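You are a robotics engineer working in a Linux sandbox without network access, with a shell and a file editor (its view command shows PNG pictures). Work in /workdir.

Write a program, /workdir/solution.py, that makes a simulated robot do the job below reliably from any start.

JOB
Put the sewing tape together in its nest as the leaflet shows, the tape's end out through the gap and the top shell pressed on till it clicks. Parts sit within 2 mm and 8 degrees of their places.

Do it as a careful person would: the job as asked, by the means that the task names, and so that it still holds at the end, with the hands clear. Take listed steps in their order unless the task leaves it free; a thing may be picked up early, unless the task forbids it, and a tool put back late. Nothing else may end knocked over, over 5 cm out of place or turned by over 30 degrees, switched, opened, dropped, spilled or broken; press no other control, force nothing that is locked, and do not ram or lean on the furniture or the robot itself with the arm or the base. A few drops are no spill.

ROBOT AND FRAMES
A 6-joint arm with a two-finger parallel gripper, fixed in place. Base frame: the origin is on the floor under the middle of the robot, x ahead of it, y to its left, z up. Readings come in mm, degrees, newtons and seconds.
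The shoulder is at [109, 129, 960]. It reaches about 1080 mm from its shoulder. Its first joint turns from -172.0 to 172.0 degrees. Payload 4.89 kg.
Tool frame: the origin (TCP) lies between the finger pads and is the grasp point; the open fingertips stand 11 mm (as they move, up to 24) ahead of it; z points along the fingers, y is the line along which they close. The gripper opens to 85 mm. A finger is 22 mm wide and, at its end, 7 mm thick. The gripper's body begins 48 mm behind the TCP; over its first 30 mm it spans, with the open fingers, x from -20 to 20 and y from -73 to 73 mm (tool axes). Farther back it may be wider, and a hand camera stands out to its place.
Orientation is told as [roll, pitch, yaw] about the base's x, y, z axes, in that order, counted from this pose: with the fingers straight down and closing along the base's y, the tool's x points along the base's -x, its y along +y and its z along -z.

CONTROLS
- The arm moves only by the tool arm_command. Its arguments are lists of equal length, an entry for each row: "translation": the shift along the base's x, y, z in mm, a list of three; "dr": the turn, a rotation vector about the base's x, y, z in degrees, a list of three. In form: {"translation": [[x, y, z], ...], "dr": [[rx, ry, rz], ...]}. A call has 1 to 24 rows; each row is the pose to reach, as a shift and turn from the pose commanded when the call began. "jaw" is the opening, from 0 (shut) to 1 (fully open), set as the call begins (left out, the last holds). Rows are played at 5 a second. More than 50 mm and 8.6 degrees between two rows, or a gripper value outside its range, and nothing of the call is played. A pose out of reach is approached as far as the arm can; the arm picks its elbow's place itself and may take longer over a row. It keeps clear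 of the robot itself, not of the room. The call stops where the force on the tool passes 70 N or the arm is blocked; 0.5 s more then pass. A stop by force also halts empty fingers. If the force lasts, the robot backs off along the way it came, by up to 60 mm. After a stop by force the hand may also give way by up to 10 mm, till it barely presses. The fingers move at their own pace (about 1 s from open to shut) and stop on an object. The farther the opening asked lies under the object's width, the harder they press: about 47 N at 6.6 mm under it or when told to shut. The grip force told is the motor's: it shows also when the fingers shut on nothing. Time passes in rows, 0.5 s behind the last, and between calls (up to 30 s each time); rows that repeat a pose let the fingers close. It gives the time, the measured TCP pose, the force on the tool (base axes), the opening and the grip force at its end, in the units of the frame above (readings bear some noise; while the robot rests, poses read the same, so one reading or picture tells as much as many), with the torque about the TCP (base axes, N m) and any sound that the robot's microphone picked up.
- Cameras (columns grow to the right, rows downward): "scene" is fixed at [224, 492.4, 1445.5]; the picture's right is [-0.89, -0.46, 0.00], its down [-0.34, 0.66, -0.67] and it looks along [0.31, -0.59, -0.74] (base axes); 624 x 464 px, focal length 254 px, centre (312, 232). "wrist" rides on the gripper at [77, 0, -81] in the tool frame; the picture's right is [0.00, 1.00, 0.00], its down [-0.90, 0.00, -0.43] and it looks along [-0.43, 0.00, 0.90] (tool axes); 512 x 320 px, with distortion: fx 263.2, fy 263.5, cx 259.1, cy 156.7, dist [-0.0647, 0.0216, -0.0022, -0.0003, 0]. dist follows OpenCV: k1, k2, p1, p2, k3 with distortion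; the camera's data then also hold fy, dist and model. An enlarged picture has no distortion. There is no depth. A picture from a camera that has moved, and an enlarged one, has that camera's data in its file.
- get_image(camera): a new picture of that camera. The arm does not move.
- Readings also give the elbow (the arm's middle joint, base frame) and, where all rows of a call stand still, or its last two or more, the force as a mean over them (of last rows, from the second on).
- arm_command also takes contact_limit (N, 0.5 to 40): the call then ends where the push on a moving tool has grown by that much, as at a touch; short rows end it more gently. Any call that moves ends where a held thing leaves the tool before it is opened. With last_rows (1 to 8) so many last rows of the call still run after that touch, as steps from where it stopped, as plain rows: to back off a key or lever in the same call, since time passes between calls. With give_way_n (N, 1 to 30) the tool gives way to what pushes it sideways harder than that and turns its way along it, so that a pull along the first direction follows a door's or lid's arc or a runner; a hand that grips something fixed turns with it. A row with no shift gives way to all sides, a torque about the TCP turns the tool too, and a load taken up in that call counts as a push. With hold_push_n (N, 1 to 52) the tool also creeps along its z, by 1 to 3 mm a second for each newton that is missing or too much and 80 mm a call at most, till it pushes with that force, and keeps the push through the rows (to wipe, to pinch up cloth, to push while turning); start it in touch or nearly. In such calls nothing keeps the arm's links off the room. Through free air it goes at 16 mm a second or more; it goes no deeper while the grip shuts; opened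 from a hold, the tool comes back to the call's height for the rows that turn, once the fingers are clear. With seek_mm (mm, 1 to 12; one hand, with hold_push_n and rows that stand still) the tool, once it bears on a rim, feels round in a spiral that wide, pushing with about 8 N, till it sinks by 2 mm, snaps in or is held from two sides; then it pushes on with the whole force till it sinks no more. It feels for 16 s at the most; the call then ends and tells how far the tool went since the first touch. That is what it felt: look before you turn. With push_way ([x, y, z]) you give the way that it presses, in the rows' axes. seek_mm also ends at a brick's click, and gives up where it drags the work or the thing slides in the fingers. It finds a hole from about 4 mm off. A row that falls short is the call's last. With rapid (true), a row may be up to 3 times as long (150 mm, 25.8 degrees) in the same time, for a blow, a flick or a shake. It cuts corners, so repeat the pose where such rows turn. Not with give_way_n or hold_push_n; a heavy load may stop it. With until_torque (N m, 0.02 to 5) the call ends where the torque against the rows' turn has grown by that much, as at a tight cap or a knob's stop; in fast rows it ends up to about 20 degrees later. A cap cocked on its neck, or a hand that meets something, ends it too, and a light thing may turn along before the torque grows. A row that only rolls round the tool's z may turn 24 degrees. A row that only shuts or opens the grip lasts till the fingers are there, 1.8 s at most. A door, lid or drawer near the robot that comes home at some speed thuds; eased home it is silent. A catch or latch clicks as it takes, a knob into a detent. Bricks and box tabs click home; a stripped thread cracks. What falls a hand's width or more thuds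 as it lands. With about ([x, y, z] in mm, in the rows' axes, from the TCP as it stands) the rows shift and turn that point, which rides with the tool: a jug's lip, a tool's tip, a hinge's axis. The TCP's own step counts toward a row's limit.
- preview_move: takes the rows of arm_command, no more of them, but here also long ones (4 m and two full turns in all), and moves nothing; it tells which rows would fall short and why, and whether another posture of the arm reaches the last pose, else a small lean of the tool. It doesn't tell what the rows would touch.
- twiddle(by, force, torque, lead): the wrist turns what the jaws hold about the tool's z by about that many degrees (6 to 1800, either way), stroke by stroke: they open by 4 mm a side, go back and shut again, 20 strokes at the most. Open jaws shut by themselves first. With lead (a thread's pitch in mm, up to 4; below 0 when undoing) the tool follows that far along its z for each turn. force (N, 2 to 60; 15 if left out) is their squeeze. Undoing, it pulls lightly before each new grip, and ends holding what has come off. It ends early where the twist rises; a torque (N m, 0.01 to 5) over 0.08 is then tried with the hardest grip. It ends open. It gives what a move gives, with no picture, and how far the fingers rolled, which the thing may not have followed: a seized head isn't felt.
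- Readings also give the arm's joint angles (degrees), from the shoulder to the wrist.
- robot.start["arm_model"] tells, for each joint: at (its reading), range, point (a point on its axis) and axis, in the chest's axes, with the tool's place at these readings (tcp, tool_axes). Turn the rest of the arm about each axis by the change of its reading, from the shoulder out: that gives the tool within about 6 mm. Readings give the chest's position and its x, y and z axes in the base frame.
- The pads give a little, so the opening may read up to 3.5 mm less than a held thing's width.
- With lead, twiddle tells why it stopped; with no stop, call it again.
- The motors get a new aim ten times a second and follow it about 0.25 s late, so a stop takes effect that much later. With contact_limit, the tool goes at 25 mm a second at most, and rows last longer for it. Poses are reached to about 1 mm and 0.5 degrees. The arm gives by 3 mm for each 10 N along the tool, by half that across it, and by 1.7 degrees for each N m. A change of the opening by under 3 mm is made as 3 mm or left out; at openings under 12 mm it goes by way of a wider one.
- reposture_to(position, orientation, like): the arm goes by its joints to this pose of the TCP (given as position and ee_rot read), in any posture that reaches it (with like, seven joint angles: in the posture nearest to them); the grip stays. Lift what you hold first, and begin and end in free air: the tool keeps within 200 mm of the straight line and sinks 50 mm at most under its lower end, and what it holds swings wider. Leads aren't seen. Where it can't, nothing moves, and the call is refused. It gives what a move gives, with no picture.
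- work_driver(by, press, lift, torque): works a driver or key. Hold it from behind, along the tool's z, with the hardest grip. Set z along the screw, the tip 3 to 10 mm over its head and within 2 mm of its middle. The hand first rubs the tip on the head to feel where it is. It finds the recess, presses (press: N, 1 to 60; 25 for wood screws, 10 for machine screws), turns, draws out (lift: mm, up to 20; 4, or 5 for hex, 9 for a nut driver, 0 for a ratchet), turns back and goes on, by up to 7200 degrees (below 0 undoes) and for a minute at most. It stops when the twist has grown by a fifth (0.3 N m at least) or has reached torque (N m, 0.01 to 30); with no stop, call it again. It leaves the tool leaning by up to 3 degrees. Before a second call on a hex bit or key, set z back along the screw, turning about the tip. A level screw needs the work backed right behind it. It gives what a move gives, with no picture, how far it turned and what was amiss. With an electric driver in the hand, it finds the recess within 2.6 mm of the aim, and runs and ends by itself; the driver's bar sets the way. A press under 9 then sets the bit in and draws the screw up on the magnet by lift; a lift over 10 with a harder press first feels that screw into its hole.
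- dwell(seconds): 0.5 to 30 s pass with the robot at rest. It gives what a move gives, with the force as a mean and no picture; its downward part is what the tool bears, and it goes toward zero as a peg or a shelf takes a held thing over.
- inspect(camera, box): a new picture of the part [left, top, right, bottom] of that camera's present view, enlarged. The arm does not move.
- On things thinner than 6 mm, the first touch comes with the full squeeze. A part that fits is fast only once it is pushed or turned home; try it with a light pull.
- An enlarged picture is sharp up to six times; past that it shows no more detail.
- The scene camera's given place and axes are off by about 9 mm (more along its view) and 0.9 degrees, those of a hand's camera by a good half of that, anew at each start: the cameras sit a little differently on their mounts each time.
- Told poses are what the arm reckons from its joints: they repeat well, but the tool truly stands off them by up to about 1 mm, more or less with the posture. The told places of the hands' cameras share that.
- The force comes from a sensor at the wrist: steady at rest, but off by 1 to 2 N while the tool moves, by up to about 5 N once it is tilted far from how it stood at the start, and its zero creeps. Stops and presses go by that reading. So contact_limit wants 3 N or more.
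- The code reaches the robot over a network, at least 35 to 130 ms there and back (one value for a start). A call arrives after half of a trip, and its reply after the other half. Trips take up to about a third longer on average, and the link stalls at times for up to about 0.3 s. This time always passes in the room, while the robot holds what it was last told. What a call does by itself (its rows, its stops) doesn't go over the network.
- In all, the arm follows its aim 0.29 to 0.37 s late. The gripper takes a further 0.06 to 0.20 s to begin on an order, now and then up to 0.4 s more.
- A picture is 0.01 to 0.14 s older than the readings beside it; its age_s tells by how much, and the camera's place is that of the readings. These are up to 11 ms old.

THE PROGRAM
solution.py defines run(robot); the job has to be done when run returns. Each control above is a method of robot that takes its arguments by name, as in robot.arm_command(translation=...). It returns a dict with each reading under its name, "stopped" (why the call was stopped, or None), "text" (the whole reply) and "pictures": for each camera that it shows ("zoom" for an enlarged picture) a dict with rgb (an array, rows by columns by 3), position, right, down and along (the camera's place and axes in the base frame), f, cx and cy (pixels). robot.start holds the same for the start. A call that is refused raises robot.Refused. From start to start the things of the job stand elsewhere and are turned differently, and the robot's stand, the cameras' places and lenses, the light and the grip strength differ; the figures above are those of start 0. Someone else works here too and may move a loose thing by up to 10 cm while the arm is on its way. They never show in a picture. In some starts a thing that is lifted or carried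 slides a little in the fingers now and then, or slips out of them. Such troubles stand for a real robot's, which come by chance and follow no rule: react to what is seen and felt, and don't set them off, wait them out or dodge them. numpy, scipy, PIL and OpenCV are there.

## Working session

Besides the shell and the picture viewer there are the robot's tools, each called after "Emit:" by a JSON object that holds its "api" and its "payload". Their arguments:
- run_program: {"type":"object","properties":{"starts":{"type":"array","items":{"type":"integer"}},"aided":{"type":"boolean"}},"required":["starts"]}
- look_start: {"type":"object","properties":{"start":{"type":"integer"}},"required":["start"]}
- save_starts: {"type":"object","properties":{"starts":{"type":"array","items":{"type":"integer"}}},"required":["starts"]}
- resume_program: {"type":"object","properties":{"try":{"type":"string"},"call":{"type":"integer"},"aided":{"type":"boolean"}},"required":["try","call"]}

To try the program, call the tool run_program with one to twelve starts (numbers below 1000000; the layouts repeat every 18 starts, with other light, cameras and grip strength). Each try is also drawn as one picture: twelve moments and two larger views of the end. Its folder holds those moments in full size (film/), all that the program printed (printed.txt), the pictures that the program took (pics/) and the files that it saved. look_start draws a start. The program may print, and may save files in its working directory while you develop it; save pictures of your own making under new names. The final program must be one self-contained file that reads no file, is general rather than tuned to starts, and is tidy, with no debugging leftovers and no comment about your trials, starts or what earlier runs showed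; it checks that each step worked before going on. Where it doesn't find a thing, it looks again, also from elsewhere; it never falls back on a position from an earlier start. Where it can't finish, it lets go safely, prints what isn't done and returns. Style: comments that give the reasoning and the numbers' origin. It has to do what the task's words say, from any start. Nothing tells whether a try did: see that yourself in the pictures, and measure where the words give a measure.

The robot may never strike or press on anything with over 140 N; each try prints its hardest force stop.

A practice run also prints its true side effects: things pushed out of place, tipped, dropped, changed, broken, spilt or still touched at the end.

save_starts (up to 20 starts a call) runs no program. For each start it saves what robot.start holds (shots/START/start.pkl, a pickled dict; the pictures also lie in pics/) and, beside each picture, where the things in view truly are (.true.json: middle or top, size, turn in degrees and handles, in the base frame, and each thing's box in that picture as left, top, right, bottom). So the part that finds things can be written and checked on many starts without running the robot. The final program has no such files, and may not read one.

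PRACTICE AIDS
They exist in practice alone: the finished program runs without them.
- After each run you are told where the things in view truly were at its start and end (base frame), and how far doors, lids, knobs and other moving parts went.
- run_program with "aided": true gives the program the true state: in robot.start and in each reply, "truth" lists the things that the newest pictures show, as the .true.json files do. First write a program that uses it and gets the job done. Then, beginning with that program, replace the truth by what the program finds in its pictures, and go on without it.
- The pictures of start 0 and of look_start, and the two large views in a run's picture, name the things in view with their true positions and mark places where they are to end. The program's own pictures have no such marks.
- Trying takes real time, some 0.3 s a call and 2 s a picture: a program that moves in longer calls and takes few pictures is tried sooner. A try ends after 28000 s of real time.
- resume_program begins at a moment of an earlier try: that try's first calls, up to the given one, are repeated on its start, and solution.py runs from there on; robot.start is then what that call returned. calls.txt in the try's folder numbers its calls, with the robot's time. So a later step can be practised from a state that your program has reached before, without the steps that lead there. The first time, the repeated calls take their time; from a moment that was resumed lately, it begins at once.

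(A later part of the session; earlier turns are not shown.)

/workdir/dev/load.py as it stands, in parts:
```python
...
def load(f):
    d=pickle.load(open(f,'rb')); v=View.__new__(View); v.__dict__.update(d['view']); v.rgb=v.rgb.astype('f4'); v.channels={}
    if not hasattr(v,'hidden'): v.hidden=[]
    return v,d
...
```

```bash
cd /workdir && cat src/c_arm.py src/d_vision.py
```

```text
# ---------------------------------------------------------------- the arm

FINGERS_DOWN = np.diag([-1.0, 1.0, -1.0, 1.0])
FULL_OPENING = 85.0
TOUCH = 3.5     # N: just above the force reading's error in motion


def tool_pose(yaw, lean=0.0, position=(0, 0, 0)):
    """The tool turned by yaw and leaning about its closing line; a positive
    lean raises the camera."""
    return pose(position) @ spin(yaw) @ pitch(lean) @ FINGERS_DOWN


def fingertip(gap):
    """How far the fingertips stand ahead of the TCP: they swing on links of 57 mm.
    The numbers fit the heights at which they touch a flat top."""
    return 10.8 + 57.15 * (np.sqrt(1 - (gap / 114.3 - 0.095) ** 2) - 0.7615)


def hand_boxes(gap):
    """The hand as boxes (low and high corners) in the tool frame, from side views."""
    tip, half = fingertip(gap), gap / 2
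    finger = [((-11, half, tip - 38), (11, half + 7.3, tip)),           # pad
              ((-8, half, tip - 40), (8, half + 13.5, tip - 6)),        # its backing
              ((-15, half, tip - 60), (15, half + 33, tip - 30))]       # links
    other = [((lo[0], -hi[1], lo[2]), (hi[0], -lo[1], hi[2])) for lo, hi in finger]
    rest = [((-20, -75, -100), (20, 75, -45)),                          # palm
            ((-40, -40, -200), (40, 40, -92)),                          # body
            ((-60, -60, -300), (60, 60, -190)),                         # wrist
            ((35, -18, -122), (100, 18, -76)),                          # camera
            ((-56, -18, -122), (-30, 18, -76))]                         # box opposite it
    return np.array(finger + other + rest, float)


def box_corners(boxes):
    picks = np.array([(i, j, k) for i in (0, 1) for j in (0, 1) for k in (0, 1)])
    return boxes[:, picks, np.arange(3)]


def posture(tool):
    """The first joint, the last joint and the span from shoulder to wrist at a
    tool pose. The lengths are those of the robot's arm model."""
    wrist = tool[:3, 3] - 242 * tool[:3, 2] - (60, 0, 960)
    first = heading(wrist) - np.degrees(np.arcsin(134 / max(np.hypot(*wrist[:2]), 134)))
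    link = np.cross(tool[:3, 2], direction(first + 90))
    link /= np.linalg.norm(link)
    wrist = wrist - 100 * link
    last = heading((-link @ tool[:3, 0], link @ tool[:3, 1]))
    return first, last, np.hypot(wrist @ direction(first), wrist[2])


def reachable(tool):
    """The stretched arm spans 817 mm and the last joint ends at 175 degrees."""
    _, last, span = posture(tool)
    return span < 810 and abs(last) < 166


def yaw_and_lean(tool):
    """The tool's orientation as a yaw, on the side that the last joint can turn
    through, followed by a rotation vector that is level."""
    x, y, z, w = Rotation.from_matrix((tool @ FINGERS_DOWN)[:3, :3]).as_quat()
    first, last, _ = posture(tool)
    yaw = first - last + wrap(2 * np.degrees(np.arctan2(z, w)) - first + last)
    return np.r_[yaw, rotation_vector(spin(-yaw) @ tool @ FINGERS_DOWN)]


def path(start, goal, step, turn_step=8.0):
    """Poses that lead from start to goal in a straight line."""
    a, b = yaw_and_lean(start), yaw_and_lean(goal)
    shift = goal[:3, 3] - start[:3, 3]
    count = int(max(np.linalg.norm(shift) / step, np.linalg.norm(b - a) / turn_step)) + 1
    poses = []
    for share in np.arange(1, count + 1) / count:
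        angles = a + (b - a) * share
        poses.append(pose(start[:3, 3] + shift * share) @ spin(angles[0])
                     @ pose(turn=angles[1:]) @ FINGERS_DOWN)
    return poses


def blend(a, b, share):
    """The pose that lies this share of the way from a to b."""
    result = pose(turn=share * rotation_vector(b @ inverse(a))) @ a
    result[:3, 3] = a[:3, 3] + share * (b[:3, 3] - a[:3, 3])
    return result


class Arm:
    """Moves the tool to poses in the base frame and keeps the last readings.
    tool is the measured pose, aim the commanded one that the rows count from."""

    def __init__(self, robot):
        self.robot = robot
        self.read(robot.start)
        self.aim = self.tool

    def read(self, reply):
        self.tool = pose(reply['position'])
        self.tool[:3, :3] = Rotation.from_euler('xyz', reply['ee_rot'], degrees=True).as_matrix()
        self.tool = self.tool @ FINGERS_DOWN
        self.force = np.array(reply['ft_force'], float)
        self.gap, self.squeeze = reply['finger_gap'], reply['finger_force']
        self.heard = str(reply.get('heard') or '')
        return reply['stopped']

    def play(self, poses, **options):
        """Run through the poses; returns why the arm stopped early, or None."""
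        for first in range(0, len(poses), 24):
            rows, start = poses[first:first + 24], self.aim
            stopped = self.read(self.robot.arm_command(
                translation=[(row[:3, 3] - start[:3, 3]).tolist() for row in rows],
                dr=[rotation_vector(row @ inverse(start)).tolist() for row in rows], **options))
            self.aim = rows[-1]
            if stopped:
                self.aim = self.tool
                if 'as far along' in stopped:
                    # A touch leaves the aim on the line of the rows.
                    line = rows[-1][:3, 3] - start[:3, 3]
                    self.aim = blend(start, rows[-1], (self.tool - start)[:3, 3] @ line / (line @ line))
                return stopped
        if np.linalg.norm(self.force) < 2:
            # Joint friction scatters the reading by 0.5 mm, so it corrects the aim only in part.
            self.aim = blend(self.aim, self.tool, 0.25)
        return None

    def move(self, goal, step=30.0, **options):
        return self.play(path(self.aim, goal, step) + [goal], **options)

    def shift(self, shift, step=30.0, **options):
        return self.move(shifted(self.aim, shift), step, **options)

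    def nudge(self, shift):
        """A small step; the still rows behind it give a mean of the force."""
        return self.play([shifted(self.aim, shift)] * 4)

    def feel(self, shift, limit=TOUCH, step=1.0):
        """Go along a line to its end, or until the force has grown by limit."""
        return self.play(path(self.aim, shifted(self.aim, shift), step), contact_limit=limit)

    def grip(self, gap):
        """Set the opening; the still rows give the fingers time for their stroke."""
        rows = 4 + int(abs(gap - self.gap) / 15)
        return self.play([self.aim] * rows, jaw=float(np.clip(gap / FULL_OPENING, 0, 1)))

    def rest(self, seconds=0.5):
        return self.read(self.robot.dwell(seconds=seconds))


# ---------------------------------------------------------------- pictures

def smooth(image, sigma):
    return cv2.GaussianBlur(image, (0, 0), max(sigma, 0.3))


def sample(image, pixels, outside=np.nan):
    return map_coordinates(image, [pixels[..., 1], pixels[..., 0]], order=1, cval=outside)


def channel(rgb, colour, scale):
    """One channel of a picture in which things of that colour are high. Ratios
    are used, so neither exposure nor shadows matter much. scale is pixels per mm."""
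    red, green, blue = np.moveaxis(smooth(rgb, 0.9) + 12, -1, 0)
    if colour == 'red':
        return 3 * (red - (green + blue) / 2) / (red + green + blue)
    if colour == 'green':
        return 4 * (green - (red + blue) / 2) / (red + green + blue)
    light = np.log(red + green)
    if colour == 'wire':
        # Bare wire has no colour of its own; it shows as fine, strong detail.
        detail = np.abs(smooth(light, 0.08 * scale) - smooth(light, 0.25 * scale))
        return np.log(smooth(detail, 0.12 * scale) + 0.01) / 2
    return -light if colour == 'dark' else light


def linear_channel(rgb, colour):
    """The same in linear light, where the lens's blur does not shift an edge."""
    red, green, blue = np.moveaxis(smooth((rgb / 255) ** 2.2, 0.9), -1, 0)
    return {'red': red - (green + blue) / 2, 'green': green - (red + blue) / 2,
            'white': red + green, 'dark': -red - green}[colour]


def camera_frame(picture):
    frame = pose(picture['position'])
    u, _, v = np.linalg.svd(np.array([picture[k] for k in ('right', 'down', 'along')], float).T)
    frame[:3, :3] = u @ v
    return frame


class View:
    """An enlarged picture of the hand camera. error is the camera's true pose
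    in its told frame; tool and gap tell where the fingers were."""

    def __init__(self, picture, error, tool, gap):
        self.rgb = picture['rgb'].astype(np.float32)
        self.focal = picture['f']
        self.centre = np.array([picture['cx'], picture['cy']]) - 0.5
        self.told = camera_frame(picture)
        self.camera = self.told @ error
        self.tool, self.gap = tool, gap
        self.hidden = []        # point sets of other things that stand in front
        self.channels = {}

    def project(self, points, camera=None):
        camera = self.camera if camera is None else camera
        local = (points - camera[:3, 3]) @ camera[:3, :3]
        return local[..., :2] / np.maximum(local[..., 2:], 1) * self.focal + self.centre

    def scale(self, point):
        """Pixels per mm at a point."""
        return self.focal / ((point - self.camera[:3, 3]) @ self.camera[:3, 2])

    def channel(self, colour, point, linear=False):
        linear = linear and colour != 'wire'
        if (colour, linear) not in self.channels:
            self.channels[colour, linear] = (linear_channel(self.rgb, colour) if linear
                                             else channel(self.rgb, colour, self.scale(point)))
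        return self.channels[colour, linear]

    def free(self, points):
        """Which points lie in the picture and are not hidden by the fingers."""
        mask = np.ones(self.rgb.shape[:2], np.uint8)
        boxes = hand_boxes(self.gap)[:6] + np.array([[-0.7], [0.7]])
        for corners in list(transform(self.tool, box_corners(boxes))) + self.hidden:
            cv2.fillConvexPoly(mask, cv2.convexHull(self.project(corners).astype(np.int32)), 0)
        return sample(mask.astype(np.float32), self.project(points), 0) > 0.9

    def plan(self, points):
        """The picture's colours at a grid of points: a view from straight above."""
        pixels = self.project(points).astype(np.float32)
        return cv2.remap(self.rgb, pixels[..., 0], pixels[..., 1], cv2.INTER_LINEAR,
                         borderMode=cv2.BORDER_REPLICATE)


# ---------------------------------------------------------------- outline fitting

def visible_edge(view, outline, frame):
    """The outline's points that form the edge in this view (in the thing's
    frame), and the edge's normals in the picture."""
    pixels = view.project(transform(frame, outline.points))
    foot = outline.points[:, 0]
    along = view.project(transform(frame, foot + 0.1 * np.cross(UP, outline.normals))) - pixels[:, 0]
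    outward = view.project(transform(frame, foot + 0.1 * outline.normals)) - pixels[:, 0]
    normals = along[:, ::-1] * (1, -1)
    normals *= np.sign((normals * outward).sum(1))[:, None]
    normals /= np.linalg.norm(normals, axis=1)[:, None] + 1e-12
    farthest = (pixels * normals[:, None]).sum(2).argmax(1)
    points = outline.points[np.arange(len(foot)), farthest]
    free = view.free(transform(frame, points))
    return points[free], normals[free]


def contrast(inner, outer, colour):
    """The step across an edge. White things can be shaded darker than the ground."""
    step = np.nan_to_num(inner - outer)
    return np.maximum(step, -0.6 * step) if colour == 'white' else step


def search(view, outline, colour, frame, shifts, blur):
    """The shift of a thing at which its outline fits the picture best, and the
    fit's score from 0 to 1. blur (mm) matches the spacing of the shifts."""
    points, normals = visible_edge(view, outline, frame)
    if len(points) < 8:
        return frame, 0.0
    scale = view.scale(frame[:3, 3])
    image = smooth(view.channel(colour, frame[:3, 3]), 0.5 * blur * scale)
    pixels = view.project(transform(frame, points) + shifts[:, None])
    across = normals * max(blur * scale, 1.5)
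    step = contrast(sample(image, pixels - across), sample(image, pixels + across), colour)
    scores = np.tanh(step / 0.2).mean(1)
    return shifted(frame, shifts[scores.argmax()]), float(scores.max())


def level_shifts(reach, step):
    steps = np.arange(-reach, reach + step / 2, step)
    return grid(steps, steps).reshape(-1, 3)


def find_edges(view, outline, colour, frame, reach):
    """Look across the outline, up to reach mm each way, for the sharpest step.
    Returns the outline's points, the edge's pixels and normals, and how many
    points were in sight."""
    points, normals = visible_edge(view, outline, frame)
    pixels = view.project(transform(frame, points))
    width = max(reach * view.scale(frame[:3, 3]), 2.5) + 1
    offsets = np.arange(-width, width + 0.01, 0.25)
    lines = pixels[:, None] + offsets[:, None] * normals[:, None]
    profiles = [sample(view.channel(colour, frame[:3, 3], linear), lines) for linear in (False, reach < 1)]
    strength, steps = (contrast(p[:, :-8], p[:, 8:], colour) for p in profiles)
    best = steps.argmax(1)
    good = (best > 0) & (best < steps.shape[1] - 1) & (strength[np.arange(len(best)), best] > 0.025)
    edge = pixels + offsets[best + 4][:, None] * normals
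    return points[good], edge[good], normals[good], len(points)


def misfit(view, edges, frame, camera=None):
    """How far (pixels) the found edges lie outside the outline at this pose."""
    points, pixels, normals, _ = edges
    return ((pixels - view.project(transform(frame, points), camera)) * normals).sum(1)


def fit(views, outline, colour, frame, leeway, axes=None):
    """Refine a pose so that the outline lies on the edges of all views.

    leeway tells how far (mm, degrees) the pose may plausibly move along and
    about the axes (the base's, if none are given). Blur makes things look a
    little fatter or thinner, so an even margin is fitted too. Returns the pose
    and the share of the outline that matches in the worst view."""
    axes = np.eye(3) if axes is None else axes
    leeway = np.r_[leeway, 0.08]

    def moved(x):
        change = x * leeway
        return (pose(frame[:3, 3] + axes @ change[:3], axes @ change[3:6])
                @ shifted(frame, -frame[:3, 3]))

    def errors(x):
        return [misfit(view, e, moved(x)) / view.scale(frame[:3, 3]) - x[6] * leeway[6]
                for view, e in zip(views, edges)]

    def cost(x):
        scaled = np.concatenate(errors(x)) / 0.1
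        return np.r_[np.sign(scaled) * np.sqrt(np.log1p(scaled ** 2)), 1.5 * x]

    x = np.zeros(7)
    for reach in (1.2, 0.7, 0.45):
        edges = [find_edges(view, outline, colour, moved(x), reach) for view in views]
        x = least_squares(cost, x, method='lm').x
    shares = [np.sum(np.abs(error) < 0.22) / max(e[3], 12) for error, e in zip(errors(x), edges)]
    return moved(x), float(min(shares))
```

```bash
cd /workdir && cat src/e_eye.py src/f_bench.py
```

```text
def key_angle(view, part, frame):
    """The turn of a keyed part about its axis, from the mark that it carries: the
    lower shell's eyelet, the spool's yellow tape, the top shell's white print.
    Returns the turned pose, or None if the mark does not show."""
    radii, height, half_width, offset = {
        LOWER.name: ((28.5, 34), 5.8, 7, 180),
        SPOOL.name: ((24, 30), 9.3, 2, 0),
        TOP.name: ((12.5, 23), 15.8, 44, 180)}[part.name]
    angles = np.arange(0, 360, 0.5)
    points = transform(frame, direction(angles)[:, None] * np.arange(*radii, 0.25)[:, None] + UP * height)
    red, green, blue = np.moveaxis(view.rgb + 12, -1, 0)
    if part is LOWER:
        image = view.channel('red', frame[:3, 3]) > 0.3
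    elif part is SPOOL:
        image = np.minimum(red, green) > 1.25 * blue
    else:
        size = int(2.5 * view.scale(frame[:3, 3])) | 1
        light = smooth(np.log(green), 0.7)
        image = cv2.morphologyEx(light, cv2.MORPH_TOPHAT, np.ones((size, size))) > 0.3
    marks = (sample(image.astype(np.float32), view.project(points), 0) * view.free(points)).mean(1)
    offsets = wrap(angles[None] - angles[:, None])
    middle = ((np.abs(offsets) <= half_width) @ marks).argmax()
    inside = np.abs(offsets[middle]) <= half_width + 5
    total = np.cumsum(marks[inside][np.argsort(offsets[middle][inside])])
    if total[-1] < 0.25 * half_width:
        return None
    # Midway between the mark's two ends, so that uneven letters do not matter.
    ends = np.interp(np.array([0.04, 0.96]) * total[-1], total, np.sort(offsets[middle][inside]))
    return frame @ spin(angles[middle] + ends.mean() + 0.25 + offset)


class Eye:
    """The hand camera."""

    def __init__(self, robot, arm):
        self.robot, self.arm = robot, arm
        self.lens = robot.start['pictures']['wrist']
        self.mounts = [inverse(arm.tool) @ camera_frame(self.lens)]
        self.error = np.eye(4)

    @property
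    def mount(self):
        """The camera's true pose in the tool frame; readings are averaged."""
        last = self.mounts[-1]
        changes = [inverse(last) @ m for m in self.mounts[1:] or self.mounts]
        mean = pose(np.mean([c[:3, 3] for c in changes], 0),
                    np.mean([rotation_vector(c) for c in changes], 0))
        return last @ mean @ self.error

    def take(self, box):
        picture = self.robot.inspect(camera='wrist', box=[int(round(v)) for v in box])['pictures']['zoom']
        self.mounts.append(inverse(self.arm.tool) @ camera_frame(picture))
        return View(picture, self.error, self.arm.tool, self.arm.gap)

    def zoom(self, point, size):
        """An enlarged view, about size mm high, round a point."""
        self.arm.rest()
        x, y, depth = transform(inverse(self.arm.tool @ self.mount), point)
        lens, radius2 = self.lens, (x * x + y * y) / depth ** 2
        focal = lens['f'] * (1 + lens['dist'][0] * radius2 + lens['dist'][1] * radius2 ** 2)
        full = np.array(lens['rgb'].shape[1::-1]) / 2
        # Past six times an enlargement shows nothing more.
        half = full * np.clip(size / 2 * focal / depth / full[1], 1 / 6, 1)
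        middle = np.clip(np.array([x, y]) / depth * focal + (lens['cx'], lens['cy']), half, 2 * full - half)
        return self.take(np.r_[middle - half, middle + half])

    def in_hand(self, point, size):
        """A view of what the fingers hold, free of the arm readings' noise."""
        view = self.zoom(point, size)
        view.camera = view.tool @ self.mount
        return view

    def pose_for(self, point, yaw, lean, distance, ray=11.5):
        """The tool pose at which the camera sees the point from this distance, on
        a ray that is ray degrees off the tool's z: above the fingers in the picture."""
        tool = tool_pose(yaw, lean)
        sight = self.mount[:3, 3] + distance * transform(pitch(-ray), UP)
        return shifted(tool, point - transform(tool, sight))

    def calibrate(self, views, frames, top):
        """Find the camera's error and the nest's pose from views at several yaws.
        Turning shows the camera's level offset; the plate's height (top), which
        was felt, gives the rest. Returns the nest's pose and the misfit in mm."""
        edges = [find_edges(v, NEST_OUTLINE, 'dark', f, 0.6) for v, f in zip(views, frames)]
        start = frames[-1].copy()
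        start[2, 3] = top

        def nest(x):
            return shifted(start @ spin(x[8]), (x[6], x[7], 0))

        def errors(x):
            error = pose(x[:3], x[3:6])
            return np.concatenate([misfit(v, e, nest(x), v.told @ error) / v.scale(start[:3, 3])
                                   for v, e in zip(views, edges)]) - x[9]

        # The mount is known to be off by about 5 mm and half a degree.
        x = least_squares(lambda x: np.r_[errors(x), x[:3] / 25, x[3:6] / 2.5], np.zeros(10),
                          loss='soft_l1', f_scale=0.3).x
        self.error = pose(x[:3], x[3:6])
        return nest(x), float(np.median(np.abs(errors(x))))


# ---------------------------------------------------------------- the bench

def clearance(tool, gap, obstacles):
    """The least distance from the hand to points on the tops of other things.
    Points under the hand's lowest corner are passed over."""
    boxes = hand_boxes(gap)
    lowest = transform(tool, box_corners(boxes))[..., 2].min()
    points = transform(inverse(tool), obstacles[obstacles[:, 2] > lowest - 0.2])
    points = points[(np.abs(points[:, :2]) < 125).all(1)][:, None]
    outside = np.maximum(np.maximum(boxes[:, 0] - points, points - boxes[:, 1]), 0)
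    return float(np.sqrt((outside ** 2).sum(2).min(initial=1e4)))


class Bench:
    """What is known of the bench: where things are and what is in the way."""

    def __init__(self):
        self.height = 730.0     # a usual bench; it is measured at the nest
        self.nest = None
        self.axis = None        # the nest's pose, centred on the seated lower shell
        self.leaflet = None     # origin in the middle of its lower edge, y up its face
        self.fixtures = np.zeros((0, 3))
        self.parts = {}
        self.seated = []

    def leaflet_surface(self):
        if self.leaflet is None:
            return np.zeros((0, 3))
        return transform(self.leaflet, slab(440, 330, 0, 10) + (0, 165, 0))

    def surface(self, without=None):
        points = [self.leaflet_surface(), self.fixtures, transform(self.nest, NEST_SURFACE)]
        points += [transform(self.parts[part.name], part.surface())
                   for part in STEPS if part.name in self.parts and part is not without]
        return np.vstack(points)

    def stack_top(self):
        """The height of the highest point that a part has to pass on its way in."""
        return self.nest[2, 3] + max([3.9] + [part.seat + part.height for part in self.seated])
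```

```bash
cd /workdir && cat src/g_job.py; cat dev/hook.py dev/setup.py dev/run_aided.py dev/cfg.py dev/load.py
```

```text
# ---------------------------------------------------------------- the job

CARRY_HEIGHT = 48.0     # over the bench; the open assembly, the tallest thing passed, is 40 high


class Job:
    def __init__(self, robot):
        self.robot = robot
        self.arm = Arm(robot)
        self.eye = Eye(robot, self.arm)
        self.bench = Bench()
        self.held = None        # the part in the hand
        self.hold = None        # its pose in the tool frame

    # ------------------------------------------------------------ getting about

    def lowest(self, tool):
        """The height of the lowest point of the fingers and of what they hold."""
        points = box_corners(hand_boxes(self.arm.gap)).reshape(-1, 3)
        if self.held:
            points = np.vstack([points, transform(self.hold, self.held.surface()),
                                transform(self.hold, disc(self.held.radius, 0))])
        return transform(tool, points)[:, 2].min()

    def travel(self, goal):
        """Go up, across at a height that clears the bench's things, and down."""
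        def raised(tool, height):
            return shifted(tool, UP * max(0.0, self.bench.height + height - self.lowest(tool)))

        obstacles = self.bench.leaflet_surface()
        for height in CARRY_HEIGHT + np.arange(0, 300, 25):
            start, end = raised(self.arm.aim, height), raised(goal, height)
            across = [raised(tool, height) for tool in path(start, end, 16 if self.held else 35)]
            if all(clearance(tool, self.arm.gap, obstacles) > 8 for tool in across):
                break
        poses = path(self.arm.aim, start, 15) + across + path(end, goal, 15) + [goal]
        self.check(self.arm.play(poses))

    def check(self, stopped):
        if stopped:
            raise Trouble(f'the arm stopped: {stopped}')

    def look(self, point, size, distance=150.0, yaw=None, ray=11.5, wish=11.5):
        """A close view of a point, with the tool's lean as near to the wish as reach
        and room allow. Where lean and ray are equal, the view is from straight above."""
        yaw = yaw_and_lean(self.arm.tool)[0] if yaw is None else yaw
        options = [(abs(turn) / 90 + abs(lean - wish) / 8 + extra / 30, yaw + turn, lean, distance + extra)
                   for turn in range(-180, 180, 15) for lean in (11.5, 0, 22, -12, 33, -24, 44)
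                   for extra in (0, 35, 80, 160)]
        obstacles = self.bench.surface()
        for _, *option in sorted(options):
            tool = self.eye.pose_for(point, *option, ray)
            if (reachable(tool) and self.lowest(tool) > self.bench.height + 35
                    and clearance(tool, self.arm.gap, obstacles) > 12):
                self.travel(tool)
                return self.eye.zoom(point, size)
        raise Trouble('there is no place to look from')

    def lower(self, depth, limit=TOUCH, step=1.0):
        """Go straight down by depth or until the force has grown by limit."""
        return self.arm.feel(-UP * depth, limit, step)

    # ------------------------------------------------------------ the nest

    def see_nest(self, view):
        frame, _ = search(view, NEST_OUTLINE, 'dark', self.bench.nest, level_shifts(24, 1.0), 1.2)
        frame, share = fit([view], NEST_OUTLINE, 'dark', frame, (3, 3, 10, 1, 1, 5))
        if share < 0.5:
            raise Trouble('the nest does not show')
        return frame

    def calibrate(self):
        bench, views, frames = self.bench, [], []
        middle = bench.nest[:3, 3]
        # Half of the views are from above, half are aslant like those of a held part.
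        for yaw, distance, ray, lean in ((-100, 185, 11.5, 11.5), (-40, 160, 32, 0),
                                         (80, 260, 11.5, 11.5), (140, 160, 32, 0)):
            views.append(self.look(middle, 105, distance, yaw, ray, lean))
            frames.append(self.see_nest(views[-1]))
        bench.nest, _ = self.eye.calibrate(views, frames, np.mean([f[2, 3] for f in frames]))
        # Feel the plate's height with the fingertips, between the arcs.
        self.arm.grip(14)
        self.travel(tool_pose(90, 0, bench.nest[:3, 3] + UP * (fingertip(14) + 22)))
        if not self.lower(44, 3, 2.0):
            raise Trouble('the nest was not felt')
        self.arm.shift(UP * 2.5)
        self.lower(6, 3, 0.5)
        top = self.arm.tool[2, 3] - fingertip(self.arm.gap)
        self.arm.shift(UP * 20)
        bench.nest, miss = self.eye.calibrate(views, frames, top)
        if miss > 0.4:
            raise Trouble('the views of the nest do not agree')
        bench.height = top - NEST_PLATE[2]
        bench.axis = bench.nest

    # ------------------------------------------------------------ picking

    def grasps(self, part, frame):
        """Ways to hold a part that stands upright, as (cost, yaw, tool pose about the
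        part's foot). The tool leans only for reach, and is set off along its pads
        only for room. A leaning pad takes the part just inside its lowest corner."""
        tip = fingertip(part.width)
        for lean in (0, 10, 18, 26, 32, 38, -10, -18):
            if lean:
                inset = min(1.3 / np.tan(np.radians(abs(lean))), 6.0)
                corner = transform(tool_pose(0, lean), (-np.sign(lean) * 11, 0, tip))
                places = [(abs(lean) / 3 + 8, (-np.sign(lean) * inset, 0, part.tips - 0.2) - corner)]
            else:
                offsets = (0, 4, -4, 7.5, -7.5) if part.radius < 12 else (0,)
                places = [(abs(x) / 2, (x, 0, part.tips + tip)) for x in offsets]
            for cost, position in places:
                yield cost, tool_pose(0, lean, position)

    def seats(self, part):
        turns = (0,) if part.keyed else range(0, 360, 10)
        return [shifted(self.bench.axis @ spin(turn), UP * part.seat) for turn in turns]

    def room(self, tool, part, obstacles, slack=6):
        """The fingers' least distance to other things, open or shut."""
        if not (reachable(tool) and reachable(shifted(tool, UP * 45))):
            return -1.0
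        return min(clearance(tool, gap, obstacles) for gap in (part.width, part.width + slack))

    def plan_grasp(self, part, frame):
        """The tool pose to take a part with, so that it can also be seated."""
        obstacles = self.bench.surface(without=part)
        yaw = yaw_and_lean(self.arm.tool)[0]
        base = pose(frame[:3, 3]) @ spin(heading(frame[:3, 0]))
        near = obstacles[np.hypot(*(obstacles - base[:3, 3]).T[:2]) < 260]
        best, best_cost = None, np.inf
        for cost, grasp in sorted(self.grasps(part, frame), key=lambda g: g[0]):
            for turn in range(0, 360, 5):
                if cost >= best_cost:
                    break
                hold = spin(turn) @ grasp
                tool = base @ hold
                room = self.room(tool, part, near)
                if room > 0.7 and part.keyed:
                    room = min(room, self.room(self.seats(part)[0] @ hold, part, obstacles, 3.5))
                if room > 0.7:
                    total = cost + 12 / min(room, 12) + abs(yaw_and_lean(tool)[0] - yaw) / 200
                    if total < best_cost:
                        best, best_cost = tool, total
        if best is None:
            raise Trouble(f'there is no room to grip the {part.name}')
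        return best

    def middle(self, part, frame):
        return transform(frame, UP * part.height / 2)

    def view_size(self, part):
        return 2 * (np.hypot(*part.surface().T[:2]).max() + 7)

    def sight(self, part, guess):
        """Look at a part from above; returns the view and the part's pose in it."""
        view = self.look(self.middle(part, guess), self.view_size(part) + 8)
        step = min(part.radius / 12, 1.0)
        frame, _ = search(view, part.outline, part.colour, guess, level_shifts(10, step), step)
        frame, share = fit([view], part.outline, part.colour, frame, (2, 2, 4, 0.3, 0.3, 0))
        self.note('sight', part, frame, share, view)
        if share < 0.4:
            raise Trouble(f'the {part.name} is not where it was')
        if part.keyed:
            frame = key_angle(view, part, frame)
            if frame is None:
                raise Trouble(f'the mark on the {part.name} does not show')
        return view, frame

    def second_sight(self, part, first, frame):
        """Look again from where the tool is now. The first view fixes a ray on which
        the part lies; this one tells where along it, and that it is still there."""
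        view = self.eye.zoom(self.middle(part, frame), self.view_size(part) + 8)
        ray = frame[:3, 3] - first.camera[:3, 3]
        shifts = np.arange(-16, 16, 0.4)[:, None] * ray / np.linalg.norm(ray)
        frame, _ = search(view, part.outline, part.colour, frame, shifts, 0.4)
        frame, share = fit([first, view], part.outline, part.colour, frame, (2, 2, 3, 1, 1, 0))
        self.note('second', part, frame, share, view)
        if share < 0.35:
            raise Trouble(f'the {part.name} has moved')
        return frame

    def pick(self, part):
        arm = self.arm
        arm.grip(part.width + 6)
        first, frame = self.sight(part, self.bench.parts[part.name])
        self.travel(shifted(self.plan_grasp(part, frame), UP * (part.height + 22)))
        frame = self.bench.parts[part.name] = self.second_sight(part, first, frame)
        tool = self.plan_grasp(part, frame)
        above = shifted(tool, UP * (part.height - part.tips + 5))
        if np.linalg.norm(yaw_and_lean(tool) - yaw_and_lean(arm.tool)) > 10:
            self.travel(above)
        arm.move(above)
        self.lower(arm.tool[2, 3] - tool[2, 3], step=2.0)
        if arm.tool[2, 3] > tool[2, 3] + 1.0:
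            arm.shift(UP * 25)
            raise Trouble(f'the fingers met something beside the {part.name}')
        hold = inverse(arm.tool) @ frame
        hold[1, 3] = 0
        arm.grip(part.width - 4)
        self.say('gripped', arm.gap, arm.squeeze, arm.force)
        if not part.width - 3.7 < arm.gap < part.width + 1.5:
            arm.grip(part.width + 6)
            raise Trouble(f'the fingers did not close on the {part.name}')
        self.held, self.hold = part, hold
        del self.bench.parts[part.name]
        self.check(arm.shift(UP * 25, 3.0))
        self.say('lifted', arm.gap, arm.squeeze, arm.force)
        self.see_hold(True)

    def see_hold(self, update=False):
        """Measure how the part lies in the hand."""
        part, tool = self.held, self.arm.tool
        frame = tool @ self.hold
        view = self.eye.in_hand(self.middle(part, frame), self.view_size(part))
        frame = view.tool @ self.hold
        seen, _ = search(view, part.outline, part.colour, frame, np.arange(-4, 4.1, 0.25)[:, None] * view.tool[:3, 0], 0.3)
        seen, share = fit([view], part.outline, part.colour, seen, (2, 0.3, 0.2, 0.3, 0.5, 0), view.tool[:3, :3])
        self.note('hold', part, seen, share, view)
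        change = inverse(view.tool) @ seen
        self.say('hold change', change[:3, 3] - self.hold[:3, 3], rotation_vector(change @ inverse(self.hold)))
        if update and share > 0.5:
            self.hold = change

    # ------------------------------------------------------------ placing

    def plan_seat(self, part):
        obstacles = self.bench.surface()
        yaw = yaw_and_lean(self.arm.tool)[0]
        options = []
        for seat in self.seats(part):
            tool = seat @ inverse(self.hold)
            room = self.room(tool, part, obstacles, 3.5)
            if room > 0.3:
                options.append((12 / min(room, 12) + abs(yaw_and_lean(tool)[0] - yaw) / 200, len(options), tool))
        if not options:
            raise Trouble(f'the {part.name} cannot be seated as it is held')
        return min(options)[2]

    def seat(self, part):
        arm, bench = self.arm, self.bench
        tool = self.plan_seat(part)
        entry = bench.stack_top() - (bench.nest[2, 3] + part.seat) + 2.5
        self.travel(shifted(tool, UP * (entry + 8)))
        self.see_hold()
        view = self.eye.in_hand(bench.nest[:3, 3], 100)
        view.hidden.append(transform(view.tool @ self.hold, part.hull(1.0)))
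        seen, share = fit([view], NEST_OUTLINE, 'dark', bench.nest, (1, 1, 0.05, 0.02, 0.02, 0.1))
        self.say('nest from here', seen[:3, 3] - bench.nest[:3, 3], share)
        if part is not LOWER:
            seen, share = fit([view], LOWER.outline, 'red', bench.axis, (1, 1, 0.05, 0.02, 0.02, 0))
            self.note('axis', LOWER, seen, share, view)
            self.say('axis from here', seen[:3, 3] - bench.axis[:3, 3], share)
        arm.move(shifted(tool, UP * entry))
        self.say('above', arm.tool[:3, 3] - tool[:3, 3])
        stopped = self.lower(arm.tool[2, 3] - tool[2, 3] + 2)
        self.say('seated', arm.tool[:3, 3] - tool[:3, 3], arm.force, bool(stopped))
        if part in (SPRING, BUTTON):
            self.see_hold()
        for _ in range(4):
            if arm.force[2] > 5:
                break
            arm.play([shifted(arm.tool, -UP * 1.0)] * 4)
            self.say('push', arm.tool[:3, 3] - tool[:3, 3], arm.force)
        if part is TOP:
            for _ in range(12):
                arm.play([shifted(arm.tool, -UP * 1.5)] * 4)
                self.say('press', arm.tool[:3, 3] - tool[:3, 3], arm.force, arm.reply['text'].split('chest axes')[-1][54:])
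                if arm.force[2] > 45:
                    break
            arm.shift(UP * arm.force[2] * 0.28)
        self.see_hold()
        arm.grip(part.width + 3.5)
        self.held = None
        arm.shift(UP * 25, 5.0)
        bench.parts[part.name] = tool @ self.hold
        bench.seated.append(part)
        view, frame = self.sight(part, bench.parts[part.name])
        self.say('placed', (inverse(bench.nest) @ frame)[:3, 3], rotation_vector(inverse(bench.nest) @ frame))
        if part is LOWER:
            bench.axis = shifted(bench.nest, (frame[:3, 3] - bench.nest[:3, 3]) * (1, 1, 0))

    def note(self, *_):
        pass

    def say(self, *_):
        pass


# ======== development hook ========
import pickle, time
np.set_printoptions(precision=2, suppress=True, linewidth=200)
TN={'lower shell':'lower tape shell','spring drum':'spring drum','spool':'tape spool','brake ring':'brake ring','button spring':'button spring','rewind button':'rewind button','top shell':'top tape shell'}
class Spy:
    def __init__(s,r):
        s.r=r; s.start=r.start; s.Refused=r.Refused; s.T={}; s.n=0; s.upd(r.start)
    def upd(s,o):
        for t in o.get('truth',[]): s.T[t['name']]=t
    def __getattr__(s,k):
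        f=getattr(s.r,k)
        def g(**kw):
            o=f(**kw); s.upd(o); s.n+=1
            if 'position' in o:
                extra={a:b for a,b in kw.items() if a not in('translation','dr')}
                open('log.txt','a').write(f"{s.n} t={o['time']} {k} rows={len(kw.get('dr',[]))} {extra} -> {o['position']} {o['ee_rot']} F={o['ft_force']} gap={o['finger_gap']} g={o['finger_force']} {(o['stopped'] or '')[:70]} {o.get('heard','')}\n")
            if k=='inspect': s.pic=o['pictures']['zoom']
            for key in o:
                if 'sound' in key or 'heard' in key: print('   SOUND',key,o[key])
            return o
        return g
_cnt=[0]
def _note(self,tag,part,frame,share,view):
    _cnt[0]+=1; t=self.robot.T.get(TN.get(part.name)) 
    print(f'[{self.robot.n}] #{_cnt[0]} {tag} {part.name} foot',frame[:3,3],'yaw %.1f slant %.1f share %.2f'%(heading(frame[:3,0]),slant(frame),share), ('| true',t['centre'],t['foot_top_z'],t['yaw'],t['tilt']) if t else '')
    im=cv2.resize(view.rgb.clip(0,255).astype('u1'),None,fx=1.5,fy=1.5,interpolation=cv2.INTER_CUBIC)
    pts,_=visible_edge(view,part.outline,frame)
    for u in view.project(transform(frame,pts)): cv2.circle(im,tuple(np.round(u*1.5+.25).astype(int)),1,(0,255,255),-1)
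    cv2.imwrite(f'n{_cnt[0]:03d}_{tag}.jpg',im[...,::-1])
    d={k:v for k,v in view.__dict__.items() if k!='channels'}; d['rgb']=d['rgb'].astype('u1')
    pickle.dump(dict(view=d,tag=tag,part=part.name,frame=frame,share=share,truth=t,hold=self.hold,nest=self.bench.nest),open(f'n{_cnt[0]:03d}_{tag}.pkl','wb'))
def _say(self,*a): print(f'[{self.robot.n}]  ',*[round(x,2) if isinstance(x,float) else x for x in a])
Job.note=_note; Job.say=_say

def save_state(job):
    d=dict(bench={**job.bench.__dict__,'seated':[p.name for p in job.bench.seated]},eye={k:v for k,v in job.eye.__dict__.items() if k not in('robot','arm')},
           job={k:v for k,v in job.__dict__.items() if k not in('robot','arm','eye','bench','held')},held=job.held and job.held.name,aim=job.arm.aim,T=job.robot.T,n=job.robot.n,cnt=_cnt[0])
    pickle.dump(d,open(f'state_{job.robot.n}.pkl','wb')); print('   state',job.robot.n)
def load_state(robot,f):
    d=pickle.load(open(f,'rb')); P={p.name:p for p in STEPS}
    job=Job.__new__(Job); job.robot=robot; job.arm=Arm(robot); job.eye=Eye.__new__(Eye); job.eye.__dict__.update(d['eye'],robot=robot,arm=job.arm)
    job.bench=Bench(); job.bench.__dict__.update(d['bench']); job.bench.seated=[P[n] for n in d['bench']['seated']]
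    job.__dict__.update(d['job']); job.held=P.get(d['held']); job.arm.aim=d.get('aim',job.arm.tool); robot.T=d['T']; robot.n=d['n']; _cnt[0]=d['cnt']
    return job
def setup(robot):
    robot=Spy(robot); job=Job(robot); b=job.bench; arm=job.arm
    arm.move(tool_pose(0,0,(arm.tool[0,3],min(arm.tool[1,3],250),1040)))
    for x,t in ((540,11.5),(720,11.5),(780,-12)):
        tool=tool_pose(0,t); arm.move(shifted(tool,np.array([x,200,1110])-transform(tool,job.eye.mount[:3,3]))); arm.rest()
        for box in ([50,20,270,180],[242,20,462,180]):
            v=job.eye.take(box)
            P=grid(np.arange(400,1000,1.),np.arange(-50,450,1.),744); im=v.plan(P)+5; ok=v.free(P)
            m=((im[...,2]>1.5*im[...,0])&ok).astype('f4'); 
            k=np.zeros((81,81),'f4'); q=np.round(transform(spin(-90),NEST_SURFACE[np.abs(NEST_SURFACE[:,2]-3.9)<.1])).astype(int); k[q[:,1]+40,q[:,0]+40]=1
            s=cv2.filter2D(m,-1,k/k.sum()-1/k.size); i=np.unravel_index(s.argmax(),s.shape)
            if b.nest is None or s.max()>best: best=s.max(); b.nest=pose(P[i]-UP*2)@spin(-90)
    L=robot.T['sewing tape leaflet']; b.leaflet=pose(L['centre'][:2]+[730])@spin(L['yaw'])@pose((0,-97,0),(54,0,0))
    print(b.nest[:3,3],best)
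    job.calibrate(); print('nest',b.nest[:3,3],heading(b.nest[:3,0]),'err',job.eye.error[:3,3],rotation_vector(job.eye.error))
    for p in STEPS: from_truth(job,p)
    save_state(job)
    return job
def from_truth(job,p):
    t=job.robot.T.get(TN[p.name])
    if not t: print('no truth',p.name); return
    F=pose(t['centre'][:2]+[t['foot_top_z'][0]])@spin(t['yaw']-90)
    job.bench.parts[p.name]=F@pose(({'lower shell':4,'spool':-8}.get(p.name,0),0,0)); print('truth',t)
def run(robot):
    robot=Spy(robot); job=Job(robot); b=job.bench; arm=job.arm
    arm.move(tool_pose(0,0,(arm.tool[0,3],min(arm.tool[1,3],250),1040)))
    for x,t in ((540,11.5),(720,11.5),(780,-12)):
        tool=tool_pose(0,t); arm.move(shifted(tool,np.array([x,200,1110])-transform(tool,job.eye.mount[:3,3]))); arm.rest()
        for box in ([50,20,270,180],[242,20,462,180]):
            v=job.eye.take(box)
            P=grid(np.arange(400,1000,1.),np.arange(-50,450,1.),744); im=v.plan(P)+5; ok=v.free(P)
            m=((im[...,2]>1.5*im[...,0])&ok).astype('f4'); 
            k=np.zeros((81,81),'f4'); q=np.round(transform(spin(-90),NEST_SURFACE[np.abs(NEST_SURFACE[:,2]-3.9)<.1])).astype(int); k[q[:,1]+40,q[:,0]+40]=1
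            s=cv2.filter2D(m,-1,k/k.sum()-1/k.size); i=np.unravel_index(s.argmax(),s.shape)
            if b.nest is None or s.max()>best: best=s.max(); b.nest=pose(P[i]-UP*2)@spin(-90)
    L=robot.T['sewing tape leaflet']; b.leaflet=pose(L['centre'][:2]+[730])@spin(L['yaw'])@pose((0,-97,0),(54,0,0))
    print(b.nest[:3,3],best)
    job.calibrate(); print('nest',b.nest[:3,3],heading(b.nest[:3,0]),'err',job.eye.error[:3,3],rotation_vector(job.eye.error))
    def from_truth(p):
        t=robot.T[TN[p.name]]; F=pose(t['centre'][:2]+[t['foot_top_z'][0]])@spin(t['yaw']-90)
        b.parts[p.name]=F@pose(({'lower shell':4,'spool':-8}.get(p.name,0),0,0)); print('truth',t)
    for p in STEPS: from_truth(p)
    for p in STEPS:
        for k in range(4):
            try:
                save_state(job); job.pick(p); save_state(job); job.seat(p); break
            except Trouble as e:
                print('TROUBLE',p.name,e); job.held=None
                at=arm.tool[:3,3].copy(); at[2]=735; job.look(at,300,250); from_truth(p)
        else: return
    job.look(b.nest[:3,3],100); job.look(b.nest[:3,3]+UP*10,70,150,90,32,-12)
CFG='/workdir/runs/017_start13/state_46.pkl'
import pickle,glob,sys,numpy as np,cv2
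src=''.join(open(f).read() for f in sorted(glob.glob('/workdir/src/[a-z]_*.py')))
exec(compile(src,'src','exec'),globals())
np.set_printoptions(precision=2,suppress=True,linewidth=200)
PARTS={p.name:p for p in STEPS}
def load(f):
    d=pickle.load(open(f,'rb')); v=View.__new__(View); v.__dict__.update(d['view']); v.rgb=v.rgb.astype('f4'); v.channels={}
    if not hasattr(v,'hidden'): v.hidden=[]
    return v,d
def overlay(v,outline,frame,img=None,k=2,gain=1.0):
    im=(v.rgb*gain if img is None else np.repeat(((img-np.percentile(img,1))/(np.percentile(img,99)-np.percentile(img,1))*255)[...,None],3,2)).clip(0,255).astype('u1')
    im=cv2.resize(im,None,fx=k,fy=k,interpolation=cv2.INTER_CUBIC)
    if outline is not None:
        pts,_=visible_edge(v,outline,frame)
        for u in v.project(transform(frame,pts)): cv2.circle(im,tuple(np.round(u*k+(k-1)/2).astype(int)),1,(0,255,255),-1)
    return im
def save(name,im): cv2.imwrite(name,im[...,::-1])
```

```bash
cd /workdir && ls runs shots/13 shots/13/pics runs/005_start13 runs/006_start13 runs/023_start13 2>/dev/null | head -150; cat dev/probe8.py; cat shots/13/pics/*wrist.true.json | head -120
```

```text
runs:
002_start0
003_start0
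004_start0
005_start0
005_start1
005_start2
005_start3
005_start4
005_start5
005_start6
005_start7
005_start8
006_start10
006_start11
006_start12
006_start13
006_start14
006_start15
006_start16
006_start17
006_start4
006_start7
006_start9
007_start0
008_start7
009_start1
010_start1
011_start1
012_start1
013_start1
013_start14
013_start16
013_start17
014_start14
015_start17
016_start17
017_start13
017_start3
017_start7
017_start9
018_start13
019_start7
020_start13
021_start13
022_start13
023_start13

runs/006_start13:
button_0.pkl
button_0.png
button_1.pkl
button_1.png
calls.txt
drum_0.pkl
drum_0.png
film
film.png
low_0.pkl
low_0.png
pics
printed.txt
ring_0.pkl
ring_0.png
solution.py
spool_0.pkl
spool_0.png
spring_0.pkl
spring_0.png
spring_1.pkl
spring_1.png
survey.pkl
top_0.pkl
top_0.png
truth.pkl

runs/023_start13:
calls.txt
film
film.png
log.txt
n006_sq.jpg
n006_sq.pkl
n007_open.jpg
n007_open.pkl
n008_tilt.jpg
n008_tilt.pkl
n009_tilt.jpg
n009_tilt.pkl
n010_tilt.jpg
n010_tilt.pkl
n011_end.jpg
n011_end.pkl
pics
printed.txt
solution.py

shots/13:
pics
start.pkl

shots/13/pics:
000_scene.json
000_scene.png
000_scene.true.json
000_wrist.json
000_wrist.png
000_wrist.true.json
def run(robot):
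    robot=Spy(robot)
    job=load_state(robot,CFG); arm=job.arm; b=job.bench
    F=b.parts[BUTTON.name]; T=b.parts[TOP.name]; h=heading(F[:3,3]-T[:3,3]); r=apart(F,T)
    def tr(tag):
        v=job.eye.in_hand(arm.tool[:3,3]-UP*28,80); job.note(tag,BUTTON,F,0,v); t=robot.T['top tape shell']; u=robot.T['rewind button']; print(tag,arm.force,arm.gap,arm.squeeze,t['centre'],t['tilt'],t['foot_top_z'],'r',np.hypot(*(np.array(t['centre'])-u['centre'])[:2]))
    arm.grip(66)
    c=T[:3,3]+direction(h)*1.2+(.5,0,0); c[2]=735.0+fingertip(56)
    yaw=h+90 if reachable(tool_pose(h+90,0,c)) else h-90
    job.travel(tool_pose(yaw,0,c+UP*22)); job.lower(22); print(arm.tool[:3,3]-c)
    for g in (56,53,50,47,40,0):
        arm.grip(g); print(g,arm.gap,arm.squeeze,arm.force)
    tr('sq'); arm.rest(5); print(arm.gap); arm.grip(66); tr('open'); arm.shift(UP*30)
    # tilted squeeze on the cap
    s=1 if (tool_pose(yaw)[:3,1]@direction(h))>0 else -1
    R=pose(turn=np.cross(direction(h),UP)*9)@tool_pose(yaw)
    def at(gap,out):
        tipB=T[:3,3]+direction(h)*out+(.5,0,0); tipB[2]=746.3
        return shifted(R,tipB-transform(R,(0,s*gap/2,fingertip(gap))))
    arm.grip(60); arm.move(shifted(at(60,30),UP*10)); job.lower(10); print(arm.tool[:3,3]-at(60,30)[:3,3])
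    for g in (53,50,47,44,41,38,35,32,29):
        goal=at(max(g,arm.gap-3),max(g,arm.gap-3)-27)
        arm.play([goal]*5,jaw=g/85); print(g,arm.gap,arm.squeeze,arm.force,arm.tool[:3,3]-goal[:3,3])
        if g in(47,38,29): tr('tilt')
    arm.grip(60); arm.shift(UP*30); tr('end')
{"time_s": 0.0, "things": [{"name": "lower tape shell", "centre": [687.0, 371.0, 740.0], "size": [54.0, 62.0, 21.0], "yaw": 32.0, "tilt": 0, "foot_top_z": [730.0, 751.0], "box": [421, 171, 461, 204]}, {"name": "spring drum", "centre": [813.0, 102.0, 734.0], "size": [19.0, 20.0, 8.0], "yaw": 86.0, "tilt": 0, "foot_top_z": [730.0, 738.0], "box": [261, 243, 272, 255]}, {"name": "tape spool", "centre": [458.0, 270.0, 737.0], "size": [45.0, 61.0, 14.0], "yaw": -2.0, "tilt": 0, "foot_top_z": [730.0, 744.0], "box": [389, -4, 446, 41]}, {"name": "button spring", "centre": [613.0, 255.0, 745.0], "size": [8.0, 9.0, 7.0], "yaw": 147.0, "tilt": 0, "foot_top_z": [742.0, 749.0], "box": [377, 141, 386, 149]}, {"name": "rewind button", "centre": [740.0, 158.0, 747.0], "size": [19.0, 20.0, 9.0], "yaw": -96.0, "tilt": 4, "foot_top_z": [742.0, 753.0], "box": [296, 214, 308, 226]}, {"name": "top tape shell", "centre": [755.0, 170.0, 738.0], "size": [54.0, 54.0, 16.0], "yaw": -56.0, "tilt": 0, "foot_top_z": [730.0, 746.0], "box": [292, 207, 327, 240]}, {"name": "small parts board", "centre": [835.0, 326.0, 741.0], "size": [110.0, 120.0, 22.0], "yaw": -36.0, "tilt": 0, "foot_top_z": [730.0, 752.0], "box": [345, 225, 438, 275]}]}
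```

View /workdir/start0/pics/000_scene.png

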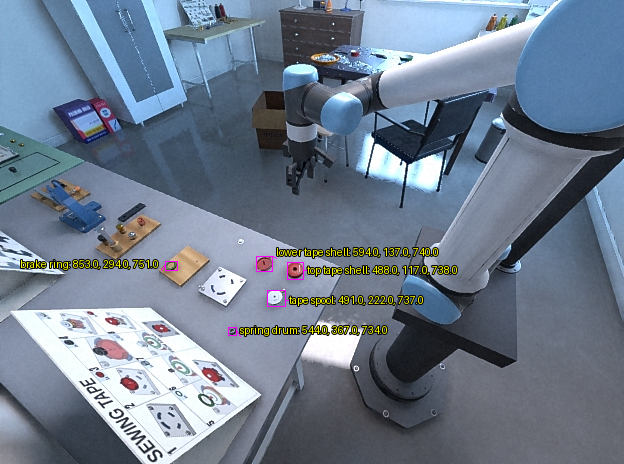

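```bash
cd /workdir && ls runs/006_start9 runs/006_start7 runs/005_start7; cat dev/mont.py; python3 dev/mont.py /tmp/m.png 3 1 runs/006_start13/button_0.png runs/006_start13/button_1.png runs/006_start13/top_0.png runs/006_start9/button_0.png runs/006_start9/button_1.png runs/006_start9/top_0.png runs/006_start7/button_0.png runs/006_start7/button_1.png runs/006_start7/top_0.png; python3 - <<'E'
import pickle
for s in (7,9,13):
    T=pickle.load(open(f'/workdir/runs/006_start{s}/truth.pkl','rb'))
    for k in T:
        t=T[k] if isinstance(T,dict) else k
        if 'button' in t['name'] or 'top' in t['name']: print(s,t)
E
```

```text
runs/005_start7:
button_0.pkl
button_0.png
button_1.pkl
button_1.png
calls.txt
drum_0.pkl
drum_0.png
film
film.png
pics
printed.txt
ring_0.pkl
ring_0.png
solution.py
spring_0.pkl
spring_0.png
spring_1.pkl
spring_1.png
survey.pkl
top_0.pkl
top_0.png

runs/006_start7:
button_0.pkl
button_0.png
button_1.pkl
button_1.png
calls.txt
drum_0.pkl
drum_0.png
film
film.png
low_0.pkl
low_0.png
pics
printed.txt
ring_0.pkl
ring_0.png
solution.py
spool_0.pkl
spool_0.png
spring_0.pkl
spring_0.png
spring_1.pkl
spring_1.png
survey.pkl
top_0.pkl
top_0.png
truth.pkl

runs/006_start9:
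button_0.pkl
button_0.png
button_1.pkl
button_1.png
calls.txt
drum_0.pkl
drum_0.png
film
film.png
low_0.pkl
low_0.png
pics
printed.txt
ring_0.pkl
ring_0.png
solution.py
spool_0.pkl
spool_0.png
spring_0.pkl
spring_0.png
spring_1.pkl
spring_1.png
survey.pkl
top_0.pkl
top_0.png
truth.pkl
import sys
from PIL import Image, ImageDraw
def mont(files,out,cols,scale=1.0,label=True):
    ims=[Image.open(f).convert('RGB') for f in files]
    ims=[i.resize((int(i.width*scale),int(i.height*scale)),Image.LANCZOS) for i in ims]
    w=max(i.width for i in ims);h=max(i.height for i in ims)
    W=Image.new('RGB',(w*cols,h*((len(ims)+cols-1)//cols)))
    for k,i in enumerate(ims):
        if label: ImageDraw.Draw(i).text((3,3),'/'.join(files[k].split('/')[-3:])[-40:],fill=(255,255,0))
        W.paste(i,((k%cols)*w,(k//cols)*h))
    W.save(out)
if __name__=='__main__':
    mont(sys.argv[4:],sys.argv[1],int(sys.argv[2]),float(sys.argv[3]))
7 {'name': 'button spring', 'centre': [796.0, 312.0, 733.0], 'size': [8.0, 9.0, 7.0], 'yaw': -55.0, 'tilt': 0, 'foot_top_z': [730.0, 737.0]}
7 {'name': 'rewind button', 'centre': [843.0, 111.0, 747.0], 'size': [19.0, 20.0, 9.0], 'yaw': -83.0, 'tilt': 5, 'foot_top_z': [741.0, 753.0]}
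7 {'name': 'top tape shell', 'centre': [851.0, 78.0, 738.0], 'size': [54.0, 54.0, 16.0], 'yaw': -46.0, 'tilt': 0, 'foot_top_z': [730.0, 746.0]}
9 {'name': 'button spring', 'centre': [517.0, 224.0, 733.0], 'size': [8.0, 9.0, 7.0], 'yaw': -71.0, 'tilt': 0, 'foot_top_z': [730.0, 737.0]}
9 {'name': 'rewind button', 'centre': [700.0, 345.0, 748.0], 'size': [19.0, 20.0, 9.0], 'yaw': 62.0, 'tilt': 5, 'foot_top_z': [742.0, 754.0]}
9 {'name': 'top tape shell', 'centre': [678.0, 335.0, 738.0], 'size': [54.0, 54.0, 16.0], 'yaw': 24.0, 'tilt': 0, 'foot_top_z': [730.0, 746.0]}
13 {'name': 'button spring', 'centre': [613.0, 255.0, 745.0], 'size': [8.0, 9.0, 7.0], 'yaw': 147.0, 'tilt': 0, 'foot_top_z': [742.0, 749.0]}
13 {'name': 'rewind button', 'centre': [740.0, 158.0, 747.0], 'size': [19.0, 20.0, 9.0], 'yaw': -96.0, 'tilt': 4, 'foot_top_z': [742.0, 753.0]}
13 {'name': 'top tape shell', 'centre': [755.0, 170.0, 738.0], 'size': [54.0, 54.0, 16.0], 'yaw': -56.0, 'tilt': 0, 'foot_top_z': [730.0, 746.0]}
13 {'name': 'stop screw', 'centre': [1133.0, 265.0, 759.0], 'size': [22.0, 22.0, 33.0], 'yaw': 0.0, 'tilt': 0, 'foot_top_z': [743.0, 776.0]}
```

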